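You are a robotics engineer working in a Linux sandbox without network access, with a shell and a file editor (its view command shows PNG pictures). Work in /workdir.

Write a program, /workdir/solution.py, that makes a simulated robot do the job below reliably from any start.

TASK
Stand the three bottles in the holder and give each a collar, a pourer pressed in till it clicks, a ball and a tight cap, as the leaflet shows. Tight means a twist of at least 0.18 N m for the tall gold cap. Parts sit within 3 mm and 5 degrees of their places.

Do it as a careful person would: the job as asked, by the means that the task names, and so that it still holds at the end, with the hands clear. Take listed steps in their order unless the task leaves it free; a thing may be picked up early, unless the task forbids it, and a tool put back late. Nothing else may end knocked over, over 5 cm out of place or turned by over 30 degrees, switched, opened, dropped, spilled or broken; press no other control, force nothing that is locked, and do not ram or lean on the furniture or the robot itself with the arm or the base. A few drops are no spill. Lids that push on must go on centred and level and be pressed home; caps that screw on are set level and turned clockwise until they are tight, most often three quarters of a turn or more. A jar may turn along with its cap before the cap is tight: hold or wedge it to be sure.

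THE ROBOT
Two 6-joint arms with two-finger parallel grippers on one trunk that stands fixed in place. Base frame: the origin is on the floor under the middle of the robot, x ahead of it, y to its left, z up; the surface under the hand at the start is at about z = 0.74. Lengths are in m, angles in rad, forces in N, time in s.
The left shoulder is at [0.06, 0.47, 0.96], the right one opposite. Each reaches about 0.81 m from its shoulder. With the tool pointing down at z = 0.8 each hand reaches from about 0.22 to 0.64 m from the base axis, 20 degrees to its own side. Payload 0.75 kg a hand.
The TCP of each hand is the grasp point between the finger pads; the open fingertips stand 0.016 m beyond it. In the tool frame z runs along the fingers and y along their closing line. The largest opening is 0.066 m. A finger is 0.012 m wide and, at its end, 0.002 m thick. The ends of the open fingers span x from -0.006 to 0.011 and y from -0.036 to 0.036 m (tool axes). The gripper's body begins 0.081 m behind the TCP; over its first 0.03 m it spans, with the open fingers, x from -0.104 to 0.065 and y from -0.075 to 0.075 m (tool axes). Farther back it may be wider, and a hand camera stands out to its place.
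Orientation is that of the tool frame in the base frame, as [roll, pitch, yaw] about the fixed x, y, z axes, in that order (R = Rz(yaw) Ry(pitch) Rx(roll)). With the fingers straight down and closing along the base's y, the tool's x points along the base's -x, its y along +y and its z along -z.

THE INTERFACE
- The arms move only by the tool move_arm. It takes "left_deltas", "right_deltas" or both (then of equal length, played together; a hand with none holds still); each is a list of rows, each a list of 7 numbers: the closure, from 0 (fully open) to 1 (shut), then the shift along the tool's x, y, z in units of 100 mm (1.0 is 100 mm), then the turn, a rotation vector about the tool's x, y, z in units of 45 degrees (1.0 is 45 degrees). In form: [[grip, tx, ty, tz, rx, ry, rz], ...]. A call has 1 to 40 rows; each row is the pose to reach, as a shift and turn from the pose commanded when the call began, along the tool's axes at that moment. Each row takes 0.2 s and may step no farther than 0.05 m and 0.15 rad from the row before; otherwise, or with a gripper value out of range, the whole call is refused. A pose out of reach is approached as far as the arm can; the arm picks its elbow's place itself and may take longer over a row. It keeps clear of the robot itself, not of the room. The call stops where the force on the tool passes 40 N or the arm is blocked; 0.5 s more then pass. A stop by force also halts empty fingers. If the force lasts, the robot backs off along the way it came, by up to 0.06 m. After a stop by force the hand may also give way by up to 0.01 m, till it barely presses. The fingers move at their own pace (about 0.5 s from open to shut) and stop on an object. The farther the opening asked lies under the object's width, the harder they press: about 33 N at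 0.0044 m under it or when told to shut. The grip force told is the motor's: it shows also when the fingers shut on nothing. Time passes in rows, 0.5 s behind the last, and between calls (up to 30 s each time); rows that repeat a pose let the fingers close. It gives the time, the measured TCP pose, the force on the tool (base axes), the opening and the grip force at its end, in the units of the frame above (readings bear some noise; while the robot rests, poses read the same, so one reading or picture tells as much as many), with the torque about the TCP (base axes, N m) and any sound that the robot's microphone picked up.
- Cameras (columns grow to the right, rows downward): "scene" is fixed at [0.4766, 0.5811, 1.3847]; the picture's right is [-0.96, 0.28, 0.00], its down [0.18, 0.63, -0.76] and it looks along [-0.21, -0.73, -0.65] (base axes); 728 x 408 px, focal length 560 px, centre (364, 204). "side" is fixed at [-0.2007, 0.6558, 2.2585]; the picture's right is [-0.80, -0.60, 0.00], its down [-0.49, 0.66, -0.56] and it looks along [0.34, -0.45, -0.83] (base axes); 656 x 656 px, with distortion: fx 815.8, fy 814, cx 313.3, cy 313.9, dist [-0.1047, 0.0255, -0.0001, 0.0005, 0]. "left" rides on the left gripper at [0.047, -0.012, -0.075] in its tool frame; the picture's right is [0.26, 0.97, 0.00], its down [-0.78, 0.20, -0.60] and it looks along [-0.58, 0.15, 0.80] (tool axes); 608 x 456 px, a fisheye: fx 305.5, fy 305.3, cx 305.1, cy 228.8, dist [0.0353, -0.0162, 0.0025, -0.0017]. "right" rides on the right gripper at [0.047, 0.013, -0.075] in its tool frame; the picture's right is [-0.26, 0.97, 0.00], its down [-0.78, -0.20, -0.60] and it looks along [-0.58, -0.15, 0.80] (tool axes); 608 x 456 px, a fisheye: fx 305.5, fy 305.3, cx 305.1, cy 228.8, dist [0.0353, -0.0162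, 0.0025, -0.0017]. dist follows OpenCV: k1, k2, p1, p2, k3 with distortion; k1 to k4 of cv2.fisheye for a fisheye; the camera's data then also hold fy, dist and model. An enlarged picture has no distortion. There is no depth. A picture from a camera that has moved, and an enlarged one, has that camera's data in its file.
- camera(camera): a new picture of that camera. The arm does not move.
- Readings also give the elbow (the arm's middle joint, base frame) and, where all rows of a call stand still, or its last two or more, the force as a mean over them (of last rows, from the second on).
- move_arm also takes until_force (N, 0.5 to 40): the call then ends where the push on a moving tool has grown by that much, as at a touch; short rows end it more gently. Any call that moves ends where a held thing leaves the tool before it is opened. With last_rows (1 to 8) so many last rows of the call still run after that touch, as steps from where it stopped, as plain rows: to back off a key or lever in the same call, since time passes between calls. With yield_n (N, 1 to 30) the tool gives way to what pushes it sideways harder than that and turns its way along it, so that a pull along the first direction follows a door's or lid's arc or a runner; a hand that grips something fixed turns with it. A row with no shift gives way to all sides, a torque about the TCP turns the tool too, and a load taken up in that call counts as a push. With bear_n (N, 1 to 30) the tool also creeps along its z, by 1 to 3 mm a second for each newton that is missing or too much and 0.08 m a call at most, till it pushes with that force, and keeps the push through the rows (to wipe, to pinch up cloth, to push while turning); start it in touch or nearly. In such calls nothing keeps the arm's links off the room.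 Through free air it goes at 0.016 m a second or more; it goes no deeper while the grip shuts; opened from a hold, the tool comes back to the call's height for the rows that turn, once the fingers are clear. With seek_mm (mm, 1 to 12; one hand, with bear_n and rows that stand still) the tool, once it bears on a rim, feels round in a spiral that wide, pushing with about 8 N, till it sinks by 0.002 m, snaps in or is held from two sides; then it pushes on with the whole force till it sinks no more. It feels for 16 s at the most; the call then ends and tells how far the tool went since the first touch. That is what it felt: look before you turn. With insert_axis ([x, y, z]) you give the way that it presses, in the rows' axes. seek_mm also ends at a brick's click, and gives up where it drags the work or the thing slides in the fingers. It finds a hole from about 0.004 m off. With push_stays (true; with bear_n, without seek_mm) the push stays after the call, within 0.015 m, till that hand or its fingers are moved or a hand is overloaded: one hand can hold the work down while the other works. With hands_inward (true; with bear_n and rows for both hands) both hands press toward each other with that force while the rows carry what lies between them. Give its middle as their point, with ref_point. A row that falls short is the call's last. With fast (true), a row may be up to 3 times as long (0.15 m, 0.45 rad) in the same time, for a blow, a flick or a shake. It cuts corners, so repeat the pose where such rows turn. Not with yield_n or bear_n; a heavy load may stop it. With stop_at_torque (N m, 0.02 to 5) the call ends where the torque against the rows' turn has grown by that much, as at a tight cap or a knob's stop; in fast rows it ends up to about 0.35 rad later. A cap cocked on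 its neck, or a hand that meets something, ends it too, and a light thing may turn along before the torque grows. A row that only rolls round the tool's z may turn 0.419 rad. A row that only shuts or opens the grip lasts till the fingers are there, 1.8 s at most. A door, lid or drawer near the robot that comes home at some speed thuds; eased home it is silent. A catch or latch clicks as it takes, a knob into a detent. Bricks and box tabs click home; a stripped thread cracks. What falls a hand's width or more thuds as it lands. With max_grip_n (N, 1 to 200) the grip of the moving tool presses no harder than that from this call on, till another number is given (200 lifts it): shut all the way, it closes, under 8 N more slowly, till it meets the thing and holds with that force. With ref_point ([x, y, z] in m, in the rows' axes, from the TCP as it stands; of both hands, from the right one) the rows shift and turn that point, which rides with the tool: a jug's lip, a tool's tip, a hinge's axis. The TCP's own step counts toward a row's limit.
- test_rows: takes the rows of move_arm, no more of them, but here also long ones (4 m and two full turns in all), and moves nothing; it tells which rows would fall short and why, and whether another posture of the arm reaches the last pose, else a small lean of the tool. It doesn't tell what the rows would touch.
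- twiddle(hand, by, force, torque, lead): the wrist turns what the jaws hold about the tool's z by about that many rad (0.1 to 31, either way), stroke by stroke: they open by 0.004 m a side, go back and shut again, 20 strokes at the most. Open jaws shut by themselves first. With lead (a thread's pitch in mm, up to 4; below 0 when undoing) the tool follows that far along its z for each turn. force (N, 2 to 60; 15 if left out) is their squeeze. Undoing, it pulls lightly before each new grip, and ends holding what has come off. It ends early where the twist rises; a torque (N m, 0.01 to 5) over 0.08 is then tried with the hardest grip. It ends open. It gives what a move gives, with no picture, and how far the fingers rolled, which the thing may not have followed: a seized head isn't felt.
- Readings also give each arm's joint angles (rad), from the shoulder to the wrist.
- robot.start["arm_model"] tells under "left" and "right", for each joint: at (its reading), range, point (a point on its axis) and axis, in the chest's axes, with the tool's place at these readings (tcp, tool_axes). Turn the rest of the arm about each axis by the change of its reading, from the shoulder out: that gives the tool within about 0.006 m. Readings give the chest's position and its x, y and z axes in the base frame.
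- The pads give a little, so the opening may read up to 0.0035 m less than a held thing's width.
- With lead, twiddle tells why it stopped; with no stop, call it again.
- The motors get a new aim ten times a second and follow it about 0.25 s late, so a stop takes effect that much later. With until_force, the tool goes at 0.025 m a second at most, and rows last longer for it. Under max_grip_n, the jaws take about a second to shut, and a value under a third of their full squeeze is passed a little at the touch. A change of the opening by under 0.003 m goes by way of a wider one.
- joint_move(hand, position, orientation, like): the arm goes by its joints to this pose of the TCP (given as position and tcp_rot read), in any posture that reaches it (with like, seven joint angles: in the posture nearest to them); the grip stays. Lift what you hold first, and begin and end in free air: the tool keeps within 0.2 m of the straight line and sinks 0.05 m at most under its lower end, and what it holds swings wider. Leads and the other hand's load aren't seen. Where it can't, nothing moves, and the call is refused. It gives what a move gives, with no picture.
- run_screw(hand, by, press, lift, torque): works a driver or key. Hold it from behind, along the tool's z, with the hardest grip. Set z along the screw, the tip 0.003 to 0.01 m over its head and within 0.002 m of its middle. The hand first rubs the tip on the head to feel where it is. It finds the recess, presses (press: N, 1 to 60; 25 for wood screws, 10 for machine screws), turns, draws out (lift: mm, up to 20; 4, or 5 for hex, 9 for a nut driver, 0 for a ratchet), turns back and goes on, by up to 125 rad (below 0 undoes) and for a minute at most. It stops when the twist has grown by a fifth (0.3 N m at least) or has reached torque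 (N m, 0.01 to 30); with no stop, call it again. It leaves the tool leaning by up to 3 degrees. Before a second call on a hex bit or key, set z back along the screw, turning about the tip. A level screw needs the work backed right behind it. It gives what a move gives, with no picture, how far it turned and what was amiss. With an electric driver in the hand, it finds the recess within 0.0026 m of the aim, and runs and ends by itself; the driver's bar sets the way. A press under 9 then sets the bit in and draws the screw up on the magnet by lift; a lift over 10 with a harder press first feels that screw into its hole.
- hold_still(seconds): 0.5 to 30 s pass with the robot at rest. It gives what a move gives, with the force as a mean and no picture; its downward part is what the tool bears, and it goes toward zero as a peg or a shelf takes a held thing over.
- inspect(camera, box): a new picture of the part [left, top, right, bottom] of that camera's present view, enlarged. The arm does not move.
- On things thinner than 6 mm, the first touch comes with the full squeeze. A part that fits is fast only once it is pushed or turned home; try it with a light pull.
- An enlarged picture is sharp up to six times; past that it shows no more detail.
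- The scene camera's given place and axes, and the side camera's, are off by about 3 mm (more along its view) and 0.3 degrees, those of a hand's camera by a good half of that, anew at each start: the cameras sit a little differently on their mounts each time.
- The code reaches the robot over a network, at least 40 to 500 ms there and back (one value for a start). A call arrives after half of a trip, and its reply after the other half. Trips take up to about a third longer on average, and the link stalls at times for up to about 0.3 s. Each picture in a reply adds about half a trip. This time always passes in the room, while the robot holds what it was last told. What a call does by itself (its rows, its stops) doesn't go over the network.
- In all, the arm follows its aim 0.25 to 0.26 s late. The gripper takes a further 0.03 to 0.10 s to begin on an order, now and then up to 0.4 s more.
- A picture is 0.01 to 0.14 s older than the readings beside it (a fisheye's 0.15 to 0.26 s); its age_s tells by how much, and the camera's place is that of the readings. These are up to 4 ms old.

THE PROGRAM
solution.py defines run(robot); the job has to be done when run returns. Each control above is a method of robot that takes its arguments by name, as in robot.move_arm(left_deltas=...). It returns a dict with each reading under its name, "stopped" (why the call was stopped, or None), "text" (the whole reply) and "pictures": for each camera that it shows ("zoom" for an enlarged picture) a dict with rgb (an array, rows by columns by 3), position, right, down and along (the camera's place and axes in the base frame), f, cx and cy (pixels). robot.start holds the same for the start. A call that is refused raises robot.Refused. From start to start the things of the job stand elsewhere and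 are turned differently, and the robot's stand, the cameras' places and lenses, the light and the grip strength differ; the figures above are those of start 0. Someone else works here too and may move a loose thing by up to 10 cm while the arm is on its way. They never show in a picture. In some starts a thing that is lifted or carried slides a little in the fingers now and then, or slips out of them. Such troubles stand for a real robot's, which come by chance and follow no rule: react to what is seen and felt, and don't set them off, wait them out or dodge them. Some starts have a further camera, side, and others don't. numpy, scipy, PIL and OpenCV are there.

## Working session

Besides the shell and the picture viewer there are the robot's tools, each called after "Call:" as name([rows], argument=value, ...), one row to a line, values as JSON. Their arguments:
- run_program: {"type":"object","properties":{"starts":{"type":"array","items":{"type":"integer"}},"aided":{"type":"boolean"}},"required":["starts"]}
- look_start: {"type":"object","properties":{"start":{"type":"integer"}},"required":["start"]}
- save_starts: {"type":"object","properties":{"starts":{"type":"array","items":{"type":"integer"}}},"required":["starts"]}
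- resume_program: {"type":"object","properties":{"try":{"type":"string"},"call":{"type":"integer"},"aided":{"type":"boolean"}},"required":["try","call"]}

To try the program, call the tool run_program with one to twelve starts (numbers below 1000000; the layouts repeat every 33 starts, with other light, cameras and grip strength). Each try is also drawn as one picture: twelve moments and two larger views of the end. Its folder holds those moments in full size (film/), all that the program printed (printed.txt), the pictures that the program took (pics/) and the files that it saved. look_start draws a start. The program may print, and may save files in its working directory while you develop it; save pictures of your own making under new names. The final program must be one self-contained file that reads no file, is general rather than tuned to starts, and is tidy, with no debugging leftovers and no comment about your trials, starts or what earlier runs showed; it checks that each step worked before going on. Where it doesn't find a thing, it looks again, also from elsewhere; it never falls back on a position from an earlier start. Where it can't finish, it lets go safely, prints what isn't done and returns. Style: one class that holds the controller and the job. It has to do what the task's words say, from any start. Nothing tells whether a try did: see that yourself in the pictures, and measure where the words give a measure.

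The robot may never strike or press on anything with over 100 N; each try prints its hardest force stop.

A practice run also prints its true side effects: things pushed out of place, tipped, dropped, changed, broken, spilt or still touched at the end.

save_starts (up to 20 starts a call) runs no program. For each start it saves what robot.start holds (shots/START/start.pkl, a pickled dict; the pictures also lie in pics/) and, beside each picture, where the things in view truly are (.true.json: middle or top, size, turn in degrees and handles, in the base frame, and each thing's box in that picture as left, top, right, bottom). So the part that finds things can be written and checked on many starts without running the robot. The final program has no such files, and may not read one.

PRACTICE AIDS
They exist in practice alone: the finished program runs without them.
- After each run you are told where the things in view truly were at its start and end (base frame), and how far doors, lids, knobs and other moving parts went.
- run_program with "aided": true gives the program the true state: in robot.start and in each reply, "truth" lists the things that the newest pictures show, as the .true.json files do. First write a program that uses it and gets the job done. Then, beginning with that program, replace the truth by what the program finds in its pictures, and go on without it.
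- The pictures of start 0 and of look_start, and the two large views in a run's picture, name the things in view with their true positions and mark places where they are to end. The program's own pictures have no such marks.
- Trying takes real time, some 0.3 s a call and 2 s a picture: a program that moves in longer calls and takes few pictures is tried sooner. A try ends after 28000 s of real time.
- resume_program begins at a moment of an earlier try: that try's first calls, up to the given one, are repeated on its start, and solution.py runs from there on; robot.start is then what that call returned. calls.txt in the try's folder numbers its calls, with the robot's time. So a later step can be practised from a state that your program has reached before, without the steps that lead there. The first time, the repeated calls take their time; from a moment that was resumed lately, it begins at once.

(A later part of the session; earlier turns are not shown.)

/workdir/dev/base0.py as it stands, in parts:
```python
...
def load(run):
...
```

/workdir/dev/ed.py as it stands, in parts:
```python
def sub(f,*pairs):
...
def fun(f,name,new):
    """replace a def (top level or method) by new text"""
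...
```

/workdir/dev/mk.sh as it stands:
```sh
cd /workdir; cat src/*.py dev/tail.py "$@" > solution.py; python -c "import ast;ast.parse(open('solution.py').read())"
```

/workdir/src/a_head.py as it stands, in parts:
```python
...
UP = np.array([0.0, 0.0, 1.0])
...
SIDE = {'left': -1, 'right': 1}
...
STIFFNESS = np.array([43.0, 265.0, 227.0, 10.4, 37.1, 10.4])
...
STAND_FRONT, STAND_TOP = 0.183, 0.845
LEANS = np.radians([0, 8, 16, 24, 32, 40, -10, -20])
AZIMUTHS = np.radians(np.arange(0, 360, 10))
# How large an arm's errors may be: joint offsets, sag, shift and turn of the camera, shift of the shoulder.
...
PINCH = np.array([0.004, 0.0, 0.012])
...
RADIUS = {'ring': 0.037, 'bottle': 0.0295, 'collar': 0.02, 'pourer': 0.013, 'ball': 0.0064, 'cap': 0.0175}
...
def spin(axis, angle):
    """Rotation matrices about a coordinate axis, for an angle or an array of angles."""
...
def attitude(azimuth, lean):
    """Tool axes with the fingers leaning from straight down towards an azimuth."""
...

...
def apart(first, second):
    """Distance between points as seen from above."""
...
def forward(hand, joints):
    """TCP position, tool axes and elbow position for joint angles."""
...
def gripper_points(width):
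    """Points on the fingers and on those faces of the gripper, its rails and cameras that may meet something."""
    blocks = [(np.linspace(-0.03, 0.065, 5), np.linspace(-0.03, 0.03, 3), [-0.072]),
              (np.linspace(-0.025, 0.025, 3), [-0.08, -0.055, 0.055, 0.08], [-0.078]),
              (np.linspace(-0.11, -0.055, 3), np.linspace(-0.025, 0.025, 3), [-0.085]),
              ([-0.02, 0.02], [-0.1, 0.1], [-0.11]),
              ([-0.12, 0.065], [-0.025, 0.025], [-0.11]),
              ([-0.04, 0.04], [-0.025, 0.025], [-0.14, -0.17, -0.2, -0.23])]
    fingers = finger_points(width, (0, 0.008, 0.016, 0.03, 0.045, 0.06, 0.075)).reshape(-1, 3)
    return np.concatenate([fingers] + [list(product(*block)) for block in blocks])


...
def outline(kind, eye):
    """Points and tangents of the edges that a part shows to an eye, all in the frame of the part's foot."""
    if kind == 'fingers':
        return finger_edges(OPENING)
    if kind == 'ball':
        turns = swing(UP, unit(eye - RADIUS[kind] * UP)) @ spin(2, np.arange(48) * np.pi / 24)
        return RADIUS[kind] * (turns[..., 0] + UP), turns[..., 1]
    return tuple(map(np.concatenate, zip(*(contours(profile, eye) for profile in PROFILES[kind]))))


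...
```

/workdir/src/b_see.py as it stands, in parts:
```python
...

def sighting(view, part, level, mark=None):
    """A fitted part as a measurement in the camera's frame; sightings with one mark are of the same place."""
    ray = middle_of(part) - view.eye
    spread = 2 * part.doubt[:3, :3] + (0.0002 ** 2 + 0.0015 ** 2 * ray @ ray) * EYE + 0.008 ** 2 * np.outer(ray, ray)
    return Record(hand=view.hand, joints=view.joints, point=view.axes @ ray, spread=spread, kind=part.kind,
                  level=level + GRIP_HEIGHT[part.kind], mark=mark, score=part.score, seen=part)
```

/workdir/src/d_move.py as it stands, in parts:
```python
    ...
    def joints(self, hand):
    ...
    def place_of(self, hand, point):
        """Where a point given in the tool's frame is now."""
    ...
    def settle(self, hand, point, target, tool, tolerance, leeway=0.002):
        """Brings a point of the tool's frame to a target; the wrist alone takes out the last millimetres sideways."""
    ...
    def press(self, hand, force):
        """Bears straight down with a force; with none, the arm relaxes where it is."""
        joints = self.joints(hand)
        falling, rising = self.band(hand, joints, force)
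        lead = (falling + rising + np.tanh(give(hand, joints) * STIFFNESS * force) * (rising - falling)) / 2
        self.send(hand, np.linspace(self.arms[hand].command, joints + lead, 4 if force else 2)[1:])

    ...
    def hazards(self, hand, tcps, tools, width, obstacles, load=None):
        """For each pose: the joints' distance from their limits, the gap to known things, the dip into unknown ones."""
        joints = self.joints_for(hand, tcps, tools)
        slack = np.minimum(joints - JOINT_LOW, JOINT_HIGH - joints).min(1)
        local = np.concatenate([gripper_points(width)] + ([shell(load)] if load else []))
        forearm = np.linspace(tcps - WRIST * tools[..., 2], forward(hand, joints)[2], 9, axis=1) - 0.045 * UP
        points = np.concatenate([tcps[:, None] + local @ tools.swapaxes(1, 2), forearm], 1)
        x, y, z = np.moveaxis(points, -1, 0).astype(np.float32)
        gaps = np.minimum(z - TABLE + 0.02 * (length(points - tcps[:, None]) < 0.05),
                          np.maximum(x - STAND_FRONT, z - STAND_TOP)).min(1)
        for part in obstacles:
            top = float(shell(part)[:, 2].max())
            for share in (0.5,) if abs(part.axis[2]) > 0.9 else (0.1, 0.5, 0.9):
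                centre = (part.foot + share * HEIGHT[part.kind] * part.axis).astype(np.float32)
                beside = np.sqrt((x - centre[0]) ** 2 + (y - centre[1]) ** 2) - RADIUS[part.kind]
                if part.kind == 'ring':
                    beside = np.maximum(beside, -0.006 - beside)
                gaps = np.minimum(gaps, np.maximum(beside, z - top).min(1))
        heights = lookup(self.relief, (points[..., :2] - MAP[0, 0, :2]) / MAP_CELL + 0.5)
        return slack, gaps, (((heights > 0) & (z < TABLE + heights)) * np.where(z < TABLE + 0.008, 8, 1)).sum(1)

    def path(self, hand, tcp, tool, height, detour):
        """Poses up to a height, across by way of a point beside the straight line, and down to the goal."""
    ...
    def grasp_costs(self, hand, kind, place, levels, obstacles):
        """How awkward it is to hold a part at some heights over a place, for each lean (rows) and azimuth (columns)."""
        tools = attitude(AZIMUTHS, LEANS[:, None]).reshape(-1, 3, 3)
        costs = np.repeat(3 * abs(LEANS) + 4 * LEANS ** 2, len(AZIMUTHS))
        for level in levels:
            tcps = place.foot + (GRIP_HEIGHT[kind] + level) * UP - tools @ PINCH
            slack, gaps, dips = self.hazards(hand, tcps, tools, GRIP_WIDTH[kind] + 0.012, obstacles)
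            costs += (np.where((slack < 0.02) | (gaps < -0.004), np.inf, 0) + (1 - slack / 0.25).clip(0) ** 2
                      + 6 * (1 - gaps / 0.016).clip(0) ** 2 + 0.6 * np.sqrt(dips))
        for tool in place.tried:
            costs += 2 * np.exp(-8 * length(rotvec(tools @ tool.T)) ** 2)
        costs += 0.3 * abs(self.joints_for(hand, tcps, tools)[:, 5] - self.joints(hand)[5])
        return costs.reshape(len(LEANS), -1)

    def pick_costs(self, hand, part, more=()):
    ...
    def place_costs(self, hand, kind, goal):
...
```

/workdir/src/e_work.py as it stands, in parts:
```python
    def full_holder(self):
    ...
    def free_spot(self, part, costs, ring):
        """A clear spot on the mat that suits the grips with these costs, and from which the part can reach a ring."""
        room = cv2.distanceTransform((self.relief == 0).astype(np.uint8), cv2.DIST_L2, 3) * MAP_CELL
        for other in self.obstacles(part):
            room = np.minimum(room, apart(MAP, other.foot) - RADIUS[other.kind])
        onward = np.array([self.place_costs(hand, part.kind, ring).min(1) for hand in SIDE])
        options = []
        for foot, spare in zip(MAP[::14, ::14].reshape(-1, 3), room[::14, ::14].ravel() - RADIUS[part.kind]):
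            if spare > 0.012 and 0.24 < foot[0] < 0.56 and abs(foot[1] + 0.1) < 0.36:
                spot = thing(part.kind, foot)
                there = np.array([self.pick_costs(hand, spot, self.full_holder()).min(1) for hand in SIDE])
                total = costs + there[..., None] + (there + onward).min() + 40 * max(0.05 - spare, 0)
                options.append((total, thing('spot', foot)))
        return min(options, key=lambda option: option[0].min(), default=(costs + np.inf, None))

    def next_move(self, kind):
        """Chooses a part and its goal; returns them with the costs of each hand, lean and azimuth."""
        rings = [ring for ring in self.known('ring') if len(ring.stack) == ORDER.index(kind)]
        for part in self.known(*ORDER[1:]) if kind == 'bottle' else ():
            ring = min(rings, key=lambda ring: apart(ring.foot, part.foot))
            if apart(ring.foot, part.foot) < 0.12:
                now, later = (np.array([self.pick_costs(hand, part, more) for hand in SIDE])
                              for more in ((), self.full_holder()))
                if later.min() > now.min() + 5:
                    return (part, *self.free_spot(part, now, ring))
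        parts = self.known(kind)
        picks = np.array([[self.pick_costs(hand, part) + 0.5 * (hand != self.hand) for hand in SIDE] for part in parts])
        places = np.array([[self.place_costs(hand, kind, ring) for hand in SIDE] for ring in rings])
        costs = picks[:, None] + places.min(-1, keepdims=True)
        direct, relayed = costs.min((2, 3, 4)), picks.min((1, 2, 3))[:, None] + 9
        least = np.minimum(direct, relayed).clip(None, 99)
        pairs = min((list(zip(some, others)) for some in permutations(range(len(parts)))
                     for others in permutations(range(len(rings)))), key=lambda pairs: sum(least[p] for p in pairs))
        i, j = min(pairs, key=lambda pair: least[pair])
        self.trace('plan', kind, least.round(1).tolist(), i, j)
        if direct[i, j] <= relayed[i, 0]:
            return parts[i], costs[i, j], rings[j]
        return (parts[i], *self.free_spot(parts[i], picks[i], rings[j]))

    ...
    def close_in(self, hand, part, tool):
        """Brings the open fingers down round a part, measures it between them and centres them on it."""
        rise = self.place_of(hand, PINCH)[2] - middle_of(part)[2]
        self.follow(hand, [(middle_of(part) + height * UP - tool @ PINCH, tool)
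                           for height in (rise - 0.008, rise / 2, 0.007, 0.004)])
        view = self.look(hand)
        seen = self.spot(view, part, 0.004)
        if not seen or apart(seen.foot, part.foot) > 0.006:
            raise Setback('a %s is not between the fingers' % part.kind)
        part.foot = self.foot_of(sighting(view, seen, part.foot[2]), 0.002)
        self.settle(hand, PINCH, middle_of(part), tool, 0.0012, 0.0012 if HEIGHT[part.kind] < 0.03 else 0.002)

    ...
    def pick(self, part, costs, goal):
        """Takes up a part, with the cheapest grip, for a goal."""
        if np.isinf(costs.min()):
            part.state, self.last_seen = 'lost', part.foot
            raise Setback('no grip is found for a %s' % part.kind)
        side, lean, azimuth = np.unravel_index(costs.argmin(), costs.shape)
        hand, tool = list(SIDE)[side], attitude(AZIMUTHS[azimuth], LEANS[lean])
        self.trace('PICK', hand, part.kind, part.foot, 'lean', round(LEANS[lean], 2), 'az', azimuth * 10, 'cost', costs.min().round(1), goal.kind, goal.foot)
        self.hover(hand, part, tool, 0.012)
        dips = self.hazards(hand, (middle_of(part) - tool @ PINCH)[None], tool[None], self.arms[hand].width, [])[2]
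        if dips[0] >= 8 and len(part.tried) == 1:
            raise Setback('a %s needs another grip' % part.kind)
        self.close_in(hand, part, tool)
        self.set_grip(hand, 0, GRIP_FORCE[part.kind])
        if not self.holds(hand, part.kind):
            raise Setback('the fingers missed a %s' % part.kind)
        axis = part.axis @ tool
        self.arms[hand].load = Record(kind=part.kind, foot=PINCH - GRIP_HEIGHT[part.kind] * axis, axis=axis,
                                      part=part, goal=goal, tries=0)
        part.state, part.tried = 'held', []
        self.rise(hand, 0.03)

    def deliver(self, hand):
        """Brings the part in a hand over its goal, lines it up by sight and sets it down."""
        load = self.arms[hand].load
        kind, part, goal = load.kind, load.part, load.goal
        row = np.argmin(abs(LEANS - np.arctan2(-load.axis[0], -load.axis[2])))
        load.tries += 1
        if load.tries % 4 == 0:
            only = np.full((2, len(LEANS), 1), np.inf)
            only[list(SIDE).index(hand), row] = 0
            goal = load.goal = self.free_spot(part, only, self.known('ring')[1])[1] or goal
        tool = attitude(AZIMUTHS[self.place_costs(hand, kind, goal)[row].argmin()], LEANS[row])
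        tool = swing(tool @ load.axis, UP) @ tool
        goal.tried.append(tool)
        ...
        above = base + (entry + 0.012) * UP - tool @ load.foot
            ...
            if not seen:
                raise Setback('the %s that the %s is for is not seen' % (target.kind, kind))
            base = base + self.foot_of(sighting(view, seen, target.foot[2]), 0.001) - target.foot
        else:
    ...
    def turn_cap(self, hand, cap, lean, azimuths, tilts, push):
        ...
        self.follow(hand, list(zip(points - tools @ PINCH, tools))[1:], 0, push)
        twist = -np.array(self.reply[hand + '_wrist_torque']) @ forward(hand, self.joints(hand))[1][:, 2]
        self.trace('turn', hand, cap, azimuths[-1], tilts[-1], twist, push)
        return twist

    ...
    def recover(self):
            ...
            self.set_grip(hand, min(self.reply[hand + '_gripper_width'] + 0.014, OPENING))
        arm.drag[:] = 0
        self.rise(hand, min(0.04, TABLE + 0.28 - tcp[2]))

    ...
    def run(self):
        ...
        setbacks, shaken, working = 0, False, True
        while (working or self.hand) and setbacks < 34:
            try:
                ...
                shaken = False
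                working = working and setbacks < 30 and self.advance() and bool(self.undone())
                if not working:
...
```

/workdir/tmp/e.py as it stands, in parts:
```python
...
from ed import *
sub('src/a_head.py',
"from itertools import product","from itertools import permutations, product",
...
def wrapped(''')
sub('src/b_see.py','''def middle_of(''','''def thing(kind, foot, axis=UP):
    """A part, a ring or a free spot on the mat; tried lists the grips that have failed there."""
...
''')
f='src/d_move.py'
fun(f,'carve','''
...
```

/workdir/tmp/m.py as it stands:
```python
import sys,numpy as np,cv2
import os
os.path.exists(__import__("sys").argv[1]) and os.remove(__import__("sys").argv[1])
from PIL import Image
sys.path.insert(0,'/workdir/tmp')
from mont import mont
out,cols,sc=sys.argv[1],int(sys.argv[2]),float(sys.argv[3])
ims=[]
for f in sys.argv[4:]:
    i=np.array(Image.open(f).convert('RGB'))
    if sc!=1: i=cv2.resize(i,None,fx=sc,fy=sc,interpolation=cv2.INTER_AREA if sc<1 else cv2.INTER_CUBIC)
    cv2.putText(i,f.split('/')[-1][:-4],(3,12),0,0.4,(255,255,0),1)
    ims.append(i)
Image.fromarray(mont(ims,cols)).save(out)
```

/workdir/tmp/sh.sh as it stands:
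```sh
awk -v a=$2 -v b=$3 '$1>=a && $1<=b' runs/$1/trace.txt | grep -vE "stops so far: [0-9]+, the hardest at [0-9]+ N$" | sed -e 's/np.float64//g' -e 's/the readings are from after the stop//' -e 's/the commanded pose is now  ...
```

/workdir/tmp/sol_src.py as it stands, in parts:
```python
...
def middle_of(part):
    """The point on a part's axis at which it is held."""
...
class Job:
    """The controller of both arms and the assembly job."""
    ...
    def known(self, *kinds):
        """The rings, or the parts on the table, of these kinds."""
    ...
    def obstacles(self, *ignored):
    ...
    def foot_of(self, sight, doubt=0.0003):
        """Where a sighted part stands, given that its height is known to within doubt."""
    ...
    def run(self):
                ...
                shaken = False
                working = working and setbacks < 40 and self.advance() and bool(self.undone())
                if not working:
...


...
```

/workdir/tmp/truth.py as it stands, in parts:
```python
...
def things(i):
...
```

```bash
cd /workdir && export OMP_NUM_THREADS=1 && cat tmp/pl.py && python - <<'E'
import sys; sys.path[:0]=['dev']
from ed import sub
sub('src/a_head.py',"(0, 0.008, 0.016, 0.03, 0.045, 0.06, 0.075)","(0, 0.005, 0.01, 0.015, 0.02, 0.026, 0.034, 0.045, 0.06, 0.075)")
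E
python - <<'E'
import sys; sys.path[:0]=['/workdir/dev']
from tools import *
st=pickle.load(open('/workdir/runs/023_start6/state28.pkl','rb'))
j=Job.__new__(Job); vars(j).update(st); j.relief=j.relief.astype(float)
for ball in j.known('ball')[:3]:
  if ball.foot[1]>0: continue
  ball.foot[2]=.746
  print(ball.foot,[r.foot for r in j.known('ring')])
  for c in (0.012,0.006):
    tools=attitude(AZIMUTHS,LEANS[:,None]).reshape(-1,3,3); tcps=middle_of(ball)-tools@PINCH
    sl,g,d=j.hazards('right',tcps,tools,.013+c,j.obstacles(ball))
    for l,row,s in zip(LEANS,g.reshape(8,-1),sl.reshape(8,-1)): print('%3.0f'%np.degrees(l),''.join('%3.0f'%(x*1e3) if y>.02 else '  .' for x,y in zip(row,s)))
    print()
E
```

```text
import sys; sys.path.insert(0,'/workdir/dev')
from tools import *
L=load('011_start0'); R=pickle.load(open('/workdir/tmp/rings.pkl','rb'))
for i in (map(int,sys.argv[1:]) if sys.argv[1:] else range(23)):
    j=Job(Fake(L)); T=things(i); rest=[c for (n,c),t in T.items() if n=='ball rest' and t['yaw']==-90]
    if i in(3,10,16): mid=R[i][1]
    else: mid=np.array([rest[0][0]-.124,rest[0][1]+.032,.746])
    j.things=[thing('ring',mid+[0,d,0]) for d in(-.092,0,.092)]+[thing(NAMES[n],np.array([*c[:2],t['foot_top_z'][0]])) for (n,c),t in T.items() if n in NAMES]
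    j.relief[(abs(MAP[...,0]-mid[0])<.05)&(abs(MAP[...,1]-mid[1])<.15)]=.006
    j.relief[(abs(MAP[...,0]-mid[0]-.124)<.025)&(abs(MAP[...,1]-mid[1]+.032)<.085)]=.012
    out=[]; t0=time.time()
    for step in range(30):
        rings=j.known('ring'); k=min(len(r.stack) for r in rings)
        if k==5: break
        if not j.known(ORDER[k]):
            for r in rings:
                if len(r.stack)==k: r.stack.append(thing(ORDER[k],r.foot))
            continue
        part,costs,goal=j.next_move(ORDER[k]); s,l,a=np.unravel_index(costs.argmin(),costs.shape); j.hand=list(SIDE)[s]
        if costs.min()>5 or goal.kind!='ring': out.append('%s%s(%.2f,%.2f)%s l%d %.1f'%(part.kind[:3],j.hand[0].upper(),*part.foot[:2],'' if goal is None or goal.kind=='ring' else '>(%.2f,%.2f)'%tuple(goal.foot[:2]),round(np.degrees(LEANS[l])),costs.min()))
        if np.isinf(costs.min()): part.state='lost'; continue
        if goal.kind=='ring': part.foot=goal.foot+SEAT[part.kind]*UP; part.state='fitted'; goal.stack.append(part)
        else: part.foot=goal.foot
    print(i,'%.0fs'%(time.time()-t0),' | '.join(out),[(h[0],round(np.degrees(l)),float(round(a-b,1))) for h,l,a,b in map(j.stroke_range,rings) if l or a-b<5],flush=True)
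[ 0.432 -0.149  0.746] [array([ 0.411, -0.105,  0.746]), array([ 0.411, -0.197,  0.746]), array([ 0.411, -0.29 ,  0.746])]
  0  -3 -3 -3 -3 -3 -3 -3 -3 -2 -3  0 -3 -3 -2 -3 -3 -3 -3 -3 -3 -3 -3  . -3 -3 -3 -3 -1 -2 -2 -2 -2 -3 -3 -3 -3
  8  -3 -3 -3 -3 -3 -3 -3 -3 -3 -1 -1 -2 -3 -2 -2 -3 -3 -3 -3 -3 -3  .  . -3 -2 -3 -3 -2 -1 -3 -3 -2 -3 -3 -3 -2
 16  -3 -3 -3 -3 -3 -3 -3 -3 -2 -2 -3 -2 -2 -3 -2 -3 -3 -3 -3 -3 -3  .  . -3 -3 -3 -2 -3 -3 -2 -2 -3 -3 -3 -3 -3
 24  -3 -3 -3  .  .  . -3 -3 -1 -3 -2 -3 -3 -3 -2 -3 -3 -3 -3 -3 -3  .  . -3 -2 -3 -3 -2 -3 -2 -2 -3 -3 -3 -3 -3
 32  -3 -3  .  .  .  .  . -2 -2 -2 -2 -3 -3 -2 -3 -3 -3 -3 -3  .  .  .  .  .  .  . -3 -2 -3 -3 -3 -3 -3 -3 -3 -3
 40  -3 -3  .  .  .  .  . -2 -3 -2 -3 -3 -3 -2 -3 -3 -3  .  .  .  .  .  .  .  .  .  .  . -3 -3 -3 -3 -3 -3 -3 -3
-10  -3 -3 -3 -3 -3 -3 -3 -2 -3 -2 -2 -1 -3 -3 -3 -3 -3 -3 -3 -3 -3 -3  . -3 -3 -3 -2 -2 -2 -3 -3 -3 -2 -3 -3 -3
-20  -3 -3 -3 -3 -3 -3 -3 -3 -2 -3 -3 -3 -3 -3 -3 -3 -3 -3 -3 -3 -3 -3  . -3 -3 -3 -2 -2 -3 -3 -3 -2 -2 -3 -3 -3

  0  -3 -3 -3 -2 -3 -3 -3 -3 -3 -3  0 -1 -3 -2 -3 -3 -3 -3 -3 -3 -2 -3  . -3 -2 -2 -3 -1 -1 -3 -2 -2 -2 -3 -2 -3
  8  -3 -3 -3 -3 -3 -3 -3 -2 -2 -1 -1 -3 -2 -2 -2 -2 -2 -3 -3 -3 -3  .  . -3 -3 -3 -2 -2 -1 -2 -3 -2 -3 -2 -3 -3
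 16  -3 -3 -2 -3 -3 -3 -2 -3 -2 -2 -2 -2 -2 -2 -2 -2 -3 -2 -3 -3 -3  .  . -3 -3 -2 -3 -3 -3 -1 -2 -3 -3 -3 -2 -3
 24  -3 -3 -3  .  .  . -3 -2 -1 -3 -3 -3 -2 -2 -2 -3 -2 -3 -3 -3 -3  .  . -3 -2 -3 -3 -3 -2 -3 -3 -2 -3 -3 -3 -3
 32  -3 -2  .  .  .  .  . -2 -2 -3 -2 -2 -3 -2 -3 -3 -2 -3 -2  .  .  .  .  .  .  . -2 -2 -3 -2 -2 -3 -2 -2 -2 -3
 40  -3 -3  .  .  .  .  . -3 -3 -2 -2 -2 -3 -3 -3 -3 -2  .  .  .  .  .  .  .  .  .  .  . -3 -2 -2 -3 -3 -3 -3 -3
-10  -3 -3 -3 -3 -3 -3 -3 -2 -2 -3 -2 -2 -2 -3 -3 -2 -2 -3 -3 -3 -3 -3  . -3 -2 -3 -2 -2 -3 -2 -2 -2 -2 -2 -3 -3
-20  -2 -3 -3 -3 -3 -3 -3 -3 -2 -2 -3 -2 -2 -3 -2 -2 -3 -3 -3 -3 -3 -3  . -3 -3 -2 -2 -2 -2 -2 -3 -2 -2 -3 -2 -3

[ 0.391 -0.333  0.746] [array([ 0.411, -0.105,  0.746]), array([ 0.411, -0.197,  0.746]), array([ 0.411, -0.29 ,  0.746])]
  0  -3 -3 -3 -3 -3 -2  0  0 -2 -3 -3 -3 -3 -3 -3 -3 -3 -3 -3 -3  . -3 -3  0  2  2  0 -2 -3 -3 -3 -3 -3 -3 -3 -3
  8  -3 -3 -3 -3 -3 -0  2  2  0 -3 -3 -3 -3 -3 -3 -3 -3 -3 -3  .  . -3 -3 -1 -0  0 -1 -3 -3 -3 -3 -3 -3 -3 -3 -3
 16   .  .  .  .  .  .  4  4  2 -1 -3 -3 -3 -3 -3 -3 -3 -3 -3  .  . -3 -3 -3 -2 -2 -3 -3 -3 -3 -3 -3 -3 -3 -3 -3
 24   .  .  .  .  .  .  5  5  2  0 -2 -3 -2 -3 -3 -3 -3 -3 -3  .  . -3 -3 -3 -3 -3 -3 -3 -3 -3 -3 -3 -3 -3 -3  .
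 32   .  .  .  .  .  2  4  4  2 -0 -2 -3 -3 -3 -3 -3 -3 -3 -3  .  .  . -3 -3 -2 -2 -3 -3 -2 -3 -2 -3 -3 -3 -3 -3
 40   .  .  .  .  .  1  4  4  2 -0 -2 -3 -3 -3 -3 -3 -3 -3 -3  .  .  . -3 -2 -2 -2 -2 -3 -3 -2 -3 -3 -3 -3 -3 -3
-10  -3 -2 -3 -3 -3 -3 -2 -2 -3 -3 -3 -3 -2 -3 -3 -3 -3 -3 -3 -3  . -3 -0  2  5  5  2 -0 -3 -3 -3 -3 -3 -3 -3 -3
-20  -3 -3 -3 -3 -2 -2 -2 -2 -2 -2 -3 -3 -3 -3 -3 -3 -3  .  .  .  .  .  .  .  5  5  2  0 -2 -3 -3 -3 -2 -3 -3 -3

  0  -3 -3 -3 -3 -3 -2  0  0 -2 -3 -3 -3 -3 -3 -3 -3 -3 -3 -3 -3  . -3 -2  0  1  1  0 -2 -3 -3 -3 -3 -3 -3 -3 -3
  8  -3 -3 -3 -3 -3 -0  2  2  0 -3 -3 -3 -3 -3 -3 -3 -3 -3 -3  .  . -2 -3 -1 -1 -1 -1 -3 -2 -3 -3 -3 -3 -3 -3 -3
 16   .  .  .  .  .  .  4  4  2 -1 -3 -3 -2 -3 -3 -3 -3 -3 -3  .  . -3 -3 -2 -3 -3 -2 -2 -3 -3 -3 -3 -3 -3 -3 -3
 24   .  .  .  .  .  .  4  4  2  1 -2 -3 -3 -3 -2 -3 -3 -3 -3  .  . -3 -3 -3 -2 -2 -3 -3 -3 -3 -3 -3 -3 -3 -3  .
 32   .  .  .  .  .  2  4  4  2  0 -1 -3 -3 -3 -3 -3 -3 -3 -3  .  .  . -3 -2 -3 -3 -2 -3 -3 -3 -2 -3 -3 -3 -3 -3
 40   .  .  .  .  .  1  4  4  2  0 -1 -2 -3 -3 -3 -3 -3 -3 -3  .  .  . -3 -3 -3 -3 -2 -3 -3 -3 -3 -3 -3 -3 -3 -3
-10  -3 -2 -2 -3 -3 -3 -2 -2 -3 -3 -3 -2 -2 -3 -3 -3 -3 -3 -3 -2  . -3 -0  2  4  4  2 -0 -3 -3 -2 -3 -3 -3 -3 -3
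-20  -3 -3 -2 -2 -3 -2 -3 -3 -2 -3 -2 -2 -3 -3 -3 -3 -3  .  .  .  .  .  .  .  4  4  2  1 -1 -3 -3 -3 -3 -3 -3 -3
```

```bash
cd /workdir && awk '/PICK/{p=$0; sub(/.*lean/,"",p); sub(/cost.*/,"",p)} /settle/{s=$0; sub(/.*settle/,"",s)} /follow/{f=$0; sub(/.* F /,"",f)} /SETBACK/{print $1,p,s,f}' runs/023_start6/trace.txt | sed 's/  */ /g' | head -32; sh tmp/sh.sh 023_start6 34 40; python tmp/m.py tmp/m1.png 2 1 runs/023_start6/v036.jpg runs/023_start6/v038.jpg
```

```text
27 0.0 az 120 [ 0.5 -2.1 -11.5] [-4.6, -3.5, 23.5] w 0.023
33 0.0 az 100 [ -1.7 0. -11.8] [-3.7, -4.8, 20.3] w 0.026
39 0.0 az 50 [ -0.3 -1.1 -22.5] [-8.0, -7.2, 28.4] w 0.0255
45 0.0 az 270 [ -6.3 -3. -20.7] [1.0, -2.9, 22.5] w 0.0262
51 0.0 az 330 [ -4.9 -4.7 -21. ] [-0.2, -0.3, 21.2] w 0.0234
57 0.0 az 20 [ -4.5 -3.6 -22.1] [-5.4, -5.5, 22.1] w 0.0243
69 0.0 az 290 [-2.7 -4.1 -6.9] [0.7, 2.1, 5.0] w 0.0241
75 0.0 az 170 [ -4.5 -3.8 -20.8] [-1.0, -1.7, 22.4] w 0.0236
81 0.0 az 200 [ -5.4 -3. -21.9] [-3.9, -3.3, 22.1] w 0.0243
87 0.0 az 150 [ -4. -4.6 -21.1] [-1.0, 0.6, 21.5] w 0.0236
93 0.0 az 100 [ -5.1 -3.4 -21.9] [-1.4, -1.1, 24.5] w 0.0266
99 0.0 az 240 [ -4.7 -3.4 -22.2] [-3.6, -5.1, 26.8] w 0.0256
111 0.0 az 310 [-4.2 -4.7 -8.3] [7.2, 9.1, 8.2] w 0.0243
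117 0.0 az 350 [ -4.6 -4.2 -21.4] [-1.3, -3.3, 23.9] w 0.0236
123 0.0 az 70 [ -4.6 -3.9 -21.1] [-1.4, -2.4, 20.7] w 0.0258
129 0.0 az 270 [ -4.7 -3.3 -20.9] [-4.2, -6.2, 21.6] w 0.0262
134 0.42 az 290 [ -4.7 -3.3 -20.9] [-2.0, -1.7, 4.6] w 0.0251
140 0.0 az 10 [ -4. -3.5 -22. ] [-1.2, -1.7, 24.3] w 0.0239
146 0.0 az 40 [ -5.3 -4.3 -21.5] [2.1, 1.4, 21.2] w 0.0249
152 0.0 az 200 [ -3.6 -1.8 -21.8] [-5.3, -7.3, 25.8] w 0.0239
158 0.0 az 150 [ -4. -4.8 -19.9] [-6.9, -3.2, 17.6] w 0.0236
164 0.28 az 90 [ -4.6 -2.4 -20.5] [-3.8, -6.9, 25.4] w 0.0268
176 0.0 az 130 [-4.3 -2.8 -8.5] [12.4, 8.7, 7.7] w 0.0249
182 0.0 az 180 [ -5.1 -4.5 -21.2] [0.4, -1.1, 21.7] w 0.0239
189 0.0 az 240 [ -4.8 -2.5 -21.8] [-1.8, -3.6, 25.6] w 0.0256
198 0.0 az 320 [ -4.3 -4. -10.7] [7.6, 7.7, 12.7] w 0.0249
204 -0.35 az 260 [ -5. -3.7 -21.8] [-4.8, -7.6, 22.6] w 0.0262
210 -0.35 az 110 [ -3.5 -3.5 -16.6] [5.3, 8.7, 14.6] w 0.0258
216 0.0 az 70 [ -2.3 -1.6 -23.5] [-5.6, -5.4, 30.3] w 0.0264
222 0.0 az 340 [ -4.4 -4.9 -21.8] [-1.0, -0.8, 22.9] w 0.0236
34 93/150 follow r miss [-1. 1. -3. -3. 3. 3.] .--.+. F [-1.8, -0.2, -7.3] w 0.0251
34 93/154 PICK right ball [ 0.432 -0.149 0.746] lean 0.0 az 50 cost 10.4 spot [ 0.428 -0.43 0.74 ]
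34 93/154 route right [ 0.434 -0.146 0.793] cost 0.00 h 0.818 via [0. 0.] gap 7 slack 0.48 dips 0 9 rows 0.0s
35 98/159 follow r miss [-1. 3. 3. 0. -5. 1.] .++.-. F [2.7, 3.1, 5.7] w 0.0251
36 98/161 spot ball [ 0.432 -0.149 0.746] d [-0.2 -0.5 1.1] score 0.69 share 1.00 col 0.98
37 101/163 follow r miss [ 1. 35. 0. -0. -26. 1.] .+..-. F [-8.0, -7.2, 28.4] w 0.0255
38 101/165 spot ball [ 0.432 -0.149 0.746] d [ 1.5 -0.1 -2.6] score 0.65 share 1.00 col 1.00
38 101/165 settle [ -0.3 -1.1 -22.5]
39 103/167 TEXT move_arm stopped in row 2 (right hand): the force on the tool passed its limit at 40 N (); 
39 103/167 SETBACK the right arm was stopped: stopped in row 2 (right hand): the force on the tool passed its limit at 40 N (); 
40 105/168 follow r miss [-2. 17. 3. 5. 6. -6.] .--.+. F [0.0, -1.5, -8.5] w 0.0251
40 105/171 PICK right ball [ 0.433 -0.15 0.745] lean 0.0 az 270 cost 9.8 spot [ 0.428 -0.43 0.74 ]
40 105/171 route right [ 0.433 -0.154 0.792] cost 0.01 h 0.837 via [0. 0.] gap 6 slack 0.50 dips 0 20 rows 0.0s
```

```bash
cd /workdir && export OMP_NUM_THREADS=1 && python - <<'E'
import sys; sys.path[:0]=['dev']
from ed import sub,fun
sub('src/a_head.py',"LEANS = np.radians([0, 8, 16, 24, 32, 40, -10, -20])\n",
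"# The grips to choose from; only a ball can be held with the closing line rolled out of the level.\nLEANS = np.radians([0, 8, 16, 24, 32, 40, -10, -20, 0, 0])\nROLLS = np.radians([0, 0, 0, 0, 0, 0, 0, 0, 15, -15])\n")
fun('src/a_head.py','attitude','''
def attitude(azimuth, lean, roll=0):
    """Tool axes with the fingers leaning from straight down towards an azimuth."""
    return spin(2, azimuth) @ spin(1, np.pi - np.asarray(lean)) @ spin(0, roll)
''')
sub('src/d_move.py',"""                    beside = np.maximum(beside, -0.006 - beside)
""","""                    beside = np.where(apart(tcps, part.foot)[:, None] < RADIUS['bottle'], -0.006 - beside, beside)
""","""        tools = attitude(AZIMUTHS, LEANS[:, None]).reshape(-1, 3, 3)
        costs = np.repeat(3 * abs(LEANS) + 4 * LEANS ** 2, len(AZIMUTHS))
""","""        tools = attitude(AZIMUTHS, LEANS[:, None], ROLLS[:, None]).reshape(-1, 3, 3)
        rolled = np.where(ROLLS, 1 if kind == 'ball' else np.inf, 0)
        costs = np.repeat(3 * abs(LEANS) + 4 * LEANS ** 2 + rolled, len(AZIMUTHS))
""","""            costs += (np.where((slack < 0.02) | (gaps < -0.004), np.inf, 0) + (1 - slack / 0.25).clip(0) ** 2
                      + 6 * (1 - gaps / 0.016).clip(0) ** 2 + 0.6 * np.sqrt(dips))
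""","""            costs += (np.where((slack < 0.02) | (gaps < -0.005), np.inf, 0) + (1 - slack / 0.25).clip(0) ** 2
                      + 6 * (1 - gaps / 0.016).clip(0) ** 2 + 3000 * (0.0015 - gaps).clip(0) + 0.6 * np.sqrt(dips))
""")
E
python - <<'E'
import sys; sys.path[:0]=['/workdir/dev']
from tools import *
st=pickle.load(open('/workdir/runs/023_start6/state28.pkl','rb'))
j=Job.__new__(Job); vars(j).update(st); j.relief=j.relief.astype(float); j.reply=load('023_start6')[28][3]
for ball in j.known('ball')[:1]:
  ball.foot[2]=.746; ball.tried=[]
  print(ball.foot,[r.foot for r in j.known('ring')])
  for c in (0.012,):
    tools=attitude(AZIMUTHS,LEANS[:,None],ROLLS[:,None]).reshape(-1,3,3); tcps=middle_of(ball)-tools@PINCH
    sl,g,d=j.hazards('right',tcps,tools,.013+c,j.obstacles(ball))
    for l,row,s in zip(LEANS,g.reshape(10,-1),sl.reshape(10,-1)): print('%3.0f'%np.degrees(l),''.join('%5.1f'%(x*1e3) if y>.02 else '    .' for x,y in zip(row[[7,8,9,10,11,25,26,27,28,29]],s[[7,8,9,10,11,25,26,27,28,29]])))
    print(j.pick_costs('right',ball)[:,[7,8,9,10,11,25,26,27,28,29]].round(1))
E
```

```text
[ 0.432 -0.149  0.746] [array([ 0.411, -0.105,  0.746]), array([ 0.411, -0.197,  0.746]), array([ 0.411, -0.29 ,  0.746])]
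  0  -6.3 -4.5 -2.8  0.0 -2.9 -5.2 -4.3 -0.9 -1.9 -4.5
  8  -5.5 -3.2 -1.2 -1.4 -4.2 -5.8 -5.7 -2.3 -0.9 -3.2
 16  -4.6 -2.2 -1.7 -2.6 -5.3 -7.1 -6.9 -3.6 -2.6 -1.6
 24  -3.5 -1.0 -3.3 -4.6 -6.2 -8.7 -7.9 -4.6 -4.6 -1.8
 32  -2.4 -2.3 -4.7 -6.7 -6.9    . -8.7 -6.7 -6.1 -3.1
 40  -4.2 -5.3 -5.8 -9.1 -9.1    .    .    . -7.1 -5.3
-10  -7.0 -6.4 -4.6 -1.8 -1.3 -4.2 -2.3 -1.8 -3.6 -6.1
-20  -8.6 -8.6 -6.0 -4.5 -3.4 -3.0 -2.1 -4.5 -5.0 -7.3
  0  -9.8 -6.6 -4.1 -1.9 -5.9 -4.0 -2.0  0.4  0.4 -0.9
  0  -5.0 -3.2 -1.3  0.1  0.2 -8.1 -5.9 -1.8 -4.5 -5.9
[[ inf 30.6 24.  13.3 23.4  inf 30.5 17.4 21.3 31.4]
 [ inf 26.  18.4 19.4 29.8  inf  inf 23.7 18.6 26.6]
 [31.7 22.5 20.7 24.6  inf  inf  inf 29.  25.5 20.5]
 [29.6 18.5 27.8 33.   inf  inf  inf 34.2 33.6 22. ]
 [26.4 24.8 34.1  inf  inf  inf  inf  inf  inf 27.9]
 [34.3  inf  inf  inf  inf  inf  inf  inf  inf  inf]
 [ inf  inf 31.9 21.1 18.1 31.3 23.4 21.7 28.8  inf]
 [ inf  inf  inf 32.  26.9 27.2 23.5 32.9 34.9  inf]
 [ inf  inf 35.4 25.6  inf 33.  25.3 15.9 15.9 21.4]
 [35.8 29.1 21.4 16.2 16.4  inf  inf 27.4 36.9  inf]]
```

```bash
cd /workdir && export OMP_NUM_THREADS=1 && python - <<'E'
import sys; sys.path[:0]=['dev']
from ed import sub,fun
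sub('src/a_head.py',"(0, 0.005, 0.01, 0.015, 0.02, 0.026, 0.034, 0.045, 0.06, 0.075)","(0, 0.005, 0.01, 0.014, 0.019, 0.025, 0.034, 0.045, 0.06, 0.075)")
sub('src/e_work.py',"attitude(AZIMUTHS[azimuth], LEANS[lean])","attitude(AZIMUTHS[azimuth], LEANS[lean], ROLLS[lean])",
"""        rise = self.place_of(hand, PINCH)[2] - middle_of(part)[2]
""","""        rise = self.place_of(hand, PINCH)[2] - middle_of(part)[2]
        self.settle(hand, PINCH, middle_of(part) + rise * UP, tool, 0.002, 0.004)
""",
"""        row = np.argmin(abs(LEANS - np.arctan2(-load.axis[0], -load.axis[2])))
""","""        if kind == 'ball':
            axis = UP @ attitude(0, LEANS[self.place_costs(hand, kind, goal).min(1).argmin()])
            load.foot, load.axis = load.foot + RADIUS[kind] * (load.axis - axis), axis
        row = np.argmin(abs(LEANS - np.arctan2(-load.axis[0], -load.axis[2])))
""",
"self.foot_of(sighting(view, seen, target.foot[2]), 0.001) - target.foot","self.foot_of(sighting(view, seen, target.foot[2]), 0.001 if goal.stack else 0.004) - target.foot",
"""        twist = -np.array(self.reply[hand + '_wrist_torque']) @ forward(hand, self.joints(hand))[1][:, 2]
""","""        joints = self.joints(hand)
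        twist = (STIFFNESS[5] * SIDE[hand] * (self.arms[hand].command - joints)[5]
                 - np.array(self.reply[hand + '_wrist_torque']) @ forward(hand, joints)[1][:, 2]) / 2
""",
"""        onward = np.array([self.place_costs(hand, part.kind, ring).min(1) for hand in SIDE])
""","""        onward = np.array([least_of(self.place_costs(hand, part.kind, ring), part.kind) for hand in SIDE])
""",
"""                there = np.array([self.pick_costs(hand, spot, self.full_holder()).min(1) for hand in SIDE])
                total = costs + there[..., None] + (there + onward).min() + 40 * max(0.05 - spare, 0)
""","""                there = np.array([least_of(self.pick_costs(hand, spot, self.full_holder()), part.kind) for hand in SIDE])
                total = costs + there + (there + onward).min() + 40 * max(0.05 - spare, 0)
""",
"""        places = np.array([[self.place_costs(hand, kind, ring) for hand in SIDE] for ring in rings])
        costs = picks[:, None] + places.min(-1, keepdims=True)
""","""        costs = picks[:, None] + [[least_of(self.place_costs(hand, kind, ring), kind) for hand in SIDE] for ring in rings]
""")
sub('src/b_see.py','''def sighting(''','''def least_of(costs, kind):
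    """The cost of setting a part down, for each lean: the azimuth is free, and with a ball the lean is too."""
    return costs.min(1, keepdims=True).clip(None, costs.min() if kind == 'ball' else np.inf)


def sighting(''')
E
python - <<'E'
import sys; sys.path[:0]=['/workdir/dev']
from tools import *
st=pickle.load(open('/workdir/runs/023_start6/state28.pkl','rb'))
j=Job.__new__(Job); vars(j).update(st); j.relief=j.relief.astype(float); j.reply=load('023_start6')[28][3]
for ball in j.known('ball')[:1]:
  ball.foot[2]=.746; ball.tried=[]
  print(j.pick_costs('right',ball)[:,[7,8,9,10,11,25,26,27,28,29]].round(1))
E
python tmp/pl.py
```

```text
[[ inf  inf 22.6 15.3 22.5  inf 29.3 16.6 19.9 29.8]
 [ inf 30.  17.6 21.2 27.8  inf  inf 22.4 18.  25.4]
 [32.3 24.5 18.9 28.3 32.7  inf  inf 29.3 25.5 19.6]
 [29.6 18.5 25.5  inf  inf  inf  inf  inf 31.7 19.9]
 [26.4 27.1 31.4  inf  inf  inf  inf  inf  inf 27.8]
 [31.5  inf  inf  inf  inf  inf  inf  inf  inf  inf]
 [ inf  inf 29.9 24.7 16.3 31.8 22.9 23.9 26.7  inf]
 [ inf  inf  inf  inf 24.6 28.7 21.  32.5  inf  inf]
 [ inf  inf 35.3 24.7  inf 33.  25.4 19.3 19.5 21.4]
 [35.8 29.1 20.9 14.9 19.5  inf  inf 26.6 35.3  inf]]
0 2s  []
1 3s botL(0.52,0.06) l32 6.2 | capR(0.47,-0.15) l-20 6.2 [('r', 8, 2.2)]
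2 2s  []
3 2s botR(0.55,-0.03) l32 6.5 | balR(0.37,-0.02) l40 45.1 [('r', 8, 2.6)]
4 9s balR(0.31,-0.20)>(0.55,-0.39) l0 1.3 | balR(0.36,-0.05)>(0.55,-0.30) l-10 5.0 []
5 5s balR(0.27,-0.00)>(0.55,-0.39) l0 0.1 | botL(0.47,0.08) l32 6.3 []
6 6s balR(0.43,-0.15)>(0.43,-0.43) l0 11.7 | botL(0.59,0.17) l32 6.6 | balR(0.39,-0.33) l40 10.0 []
7 5s colR(0.27,-0.13)>(0.51,-0.39) l0 0.0 []
8 5s pouR(0.28,-0.17)>(0.51,-0.30) l0 0.0 | botR(0.29,0.14) l24 5.3 []
9 5s pouL(0.44,0.05)>(0.51,0.24) l-20 3.9 []
10 6s botL(0.53,0.14) l40 8.9 | botL(0.35,0.24)>(0.30,-0.01) l0 0.0 []
11 8s balR(0.36,-0.10)>(0.47,-0.39) l0 3.3 | botL(0.30,0.24)>(0.26,0.03) l0 1.3 []
12 5s balR(0.37,-0.06)>(0.51,-0.39) l0 17.5 | colR(0.21,-0.48) l-20 7.1 []
13 2s botL(0.53,0.31) l32 6.7 [('r', 8, 2.2)]
14 3s  []
15 2s botL(0.57,0.14) l32 6.2 [('r', 8, 2.2)]
16 2s balL(0.39,-0.03) l0 inf []
17 7s balL(0.28,0.08)>(0.43,0.24) l-20 2.8 | pouR(0.43,-0.08)>(0.30,-0.26) l0 0.0 []
18 2s  [('r', 24, 2.0)]
19 5s balR(0.27,-0.08)>(0.51,-0.39) l0 0.0 | botL(0.48,0.24) l32 7.0 | pouL(0.55,0.03) l24 5.1 | balR(0.19,-0.13) l24 12.2 []
20 8s balL(0.44,0.06)>(0.30,0.24) l8 1.6 | pouR(0.43,-0.01)>(0.43,-0.30) l0 2.0 | botR(0.56,0.01) l40 8.9 []
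21 2s botL(0.46,0.09) l32 6.2 | balL(0.58,0.03) l32 5.7 | capR(0.59,-0.06) l32 6.3 [('r', 8, 2.2)]
22 9s balR(0.56,-0.06)>(0.34,-0.30) l24 3.2 | pouR(0.54,-0.02)>(0.30,0.03) l24 5.9 | botR(0.37,0.13) l32 6.2 | botL(0.58,0.18) l32 6.5 | botR(0.51,0.06) l40 8.8 [('r', 8, 2.8)]
```

```bash
cd /workdir && export OMP_NUM_THREADS=1 && python - <<'E'
import sys; sys.path[:0]=['/workdir/dev']
from tools import *
R=pickle.load(open('/workdir/tmp/rings.pkl','rb'))
for i in (3,11,12,16):
    T=things(i); print(i,np.array(R[i]).tolist() if i in R else None,[(n[-4:],c) for n,c in T if 'ball' in n])
E
ls shots/16/pics
```

```text
3 [[0.408195417117936, -0.1949940137038183, 0.7459455706857954], [0.40874519715996144, -0.10228031130923174, 0.7460929119658961]] [('ball', (0.52, -0.274, 0.752)), ('ball', (0.373, -0.02, 0.746)), ('ball', (0.627, -0.624, 0.746)), ('rest', (0.516, -0.241, 0.744))]
11 [[0.36936410519113555, -0.19258316651931723, 0.7459932889254007], [0.36880942884965473, -0.100133214054802, 0.7460061863897286], [0.3681389582062926, -0.0076780125331994435, 0.7459687008682754]] [('ball', (0.538, 0.022, 0.746)), ('ball', (0.359, -0.101, 0.752)), ('ball', (0.583, -0.147, 0.746)), ('rest', (0.485, -0.13, 0.744))]
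12 [[0.370078068240481, -0.00902929441548191, 0.7460114589040142]] [('ball', (0.373, -0.058, 0.752)), ('ball', (0.549, -0.227, 0.746)), ('ball', (0.428, -0.12, 0.746)), ('rest', (0.485, -0.13, 0.744))]
16 [[0.36015566973255503, -0.20194475818981197, 0.7459359840005985], [0.36064361841083015, -0.10997652501681596, 0.7460423524402169]] [('ball', (0.388, -0.031, 0.746)), ('ball', (0.239, -0.062, 0.746)), ('ball', (0.228, -0.15, 0.746))]
000_left.json
000_left.png
000_left.true.json
000_right.json
000_right.png
000_right.true.json
000_scene.json
000_scene.png
000_scene.true.json
000_side.json
000_side.png
000_side.true.json
```

```bash
cd /workdir && export OMP_NUM_THREADS=1 && sed -i 's/if i in(3,10,16): mid=R\[i\]\[1\]/if i in(3,10,16): mid={3:np.array([.415,-.202,.746]),10:np.array([.459,-.2,.746]),16:R[16][0]}[i]/' tmp/pl.py && python - <<'E'
import sys; sys.path[:0]=['dev']
from ed import sub,fun
sub('src/e_work.py',"        arm.drag[:] = 0\n","        arm.drag *= 0.5\n","setbacks < 34","setbacks < 44","setbacks < 30","setbacks < 40")
E
python tmp/pl.py 3 10 12 16 && sh dev/mk.sh
```

```text
3 2s botR(0.55,-0.03) l32 5.9 | botR(0.32,0.16) l32 6.7 []
10 4s botL(0.53,0.14) l40 8.9 | botL(0.35,0.24)>(0.30,-0.01) l0 0.0 []
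12 4s balR(0.37,-0.06)>(0.51,-0.39) l0 17.5 | colR(0.21,-0.48) l-20 7.1 []
16 2s botL(0.40,0.10) l24 5.0 []
```

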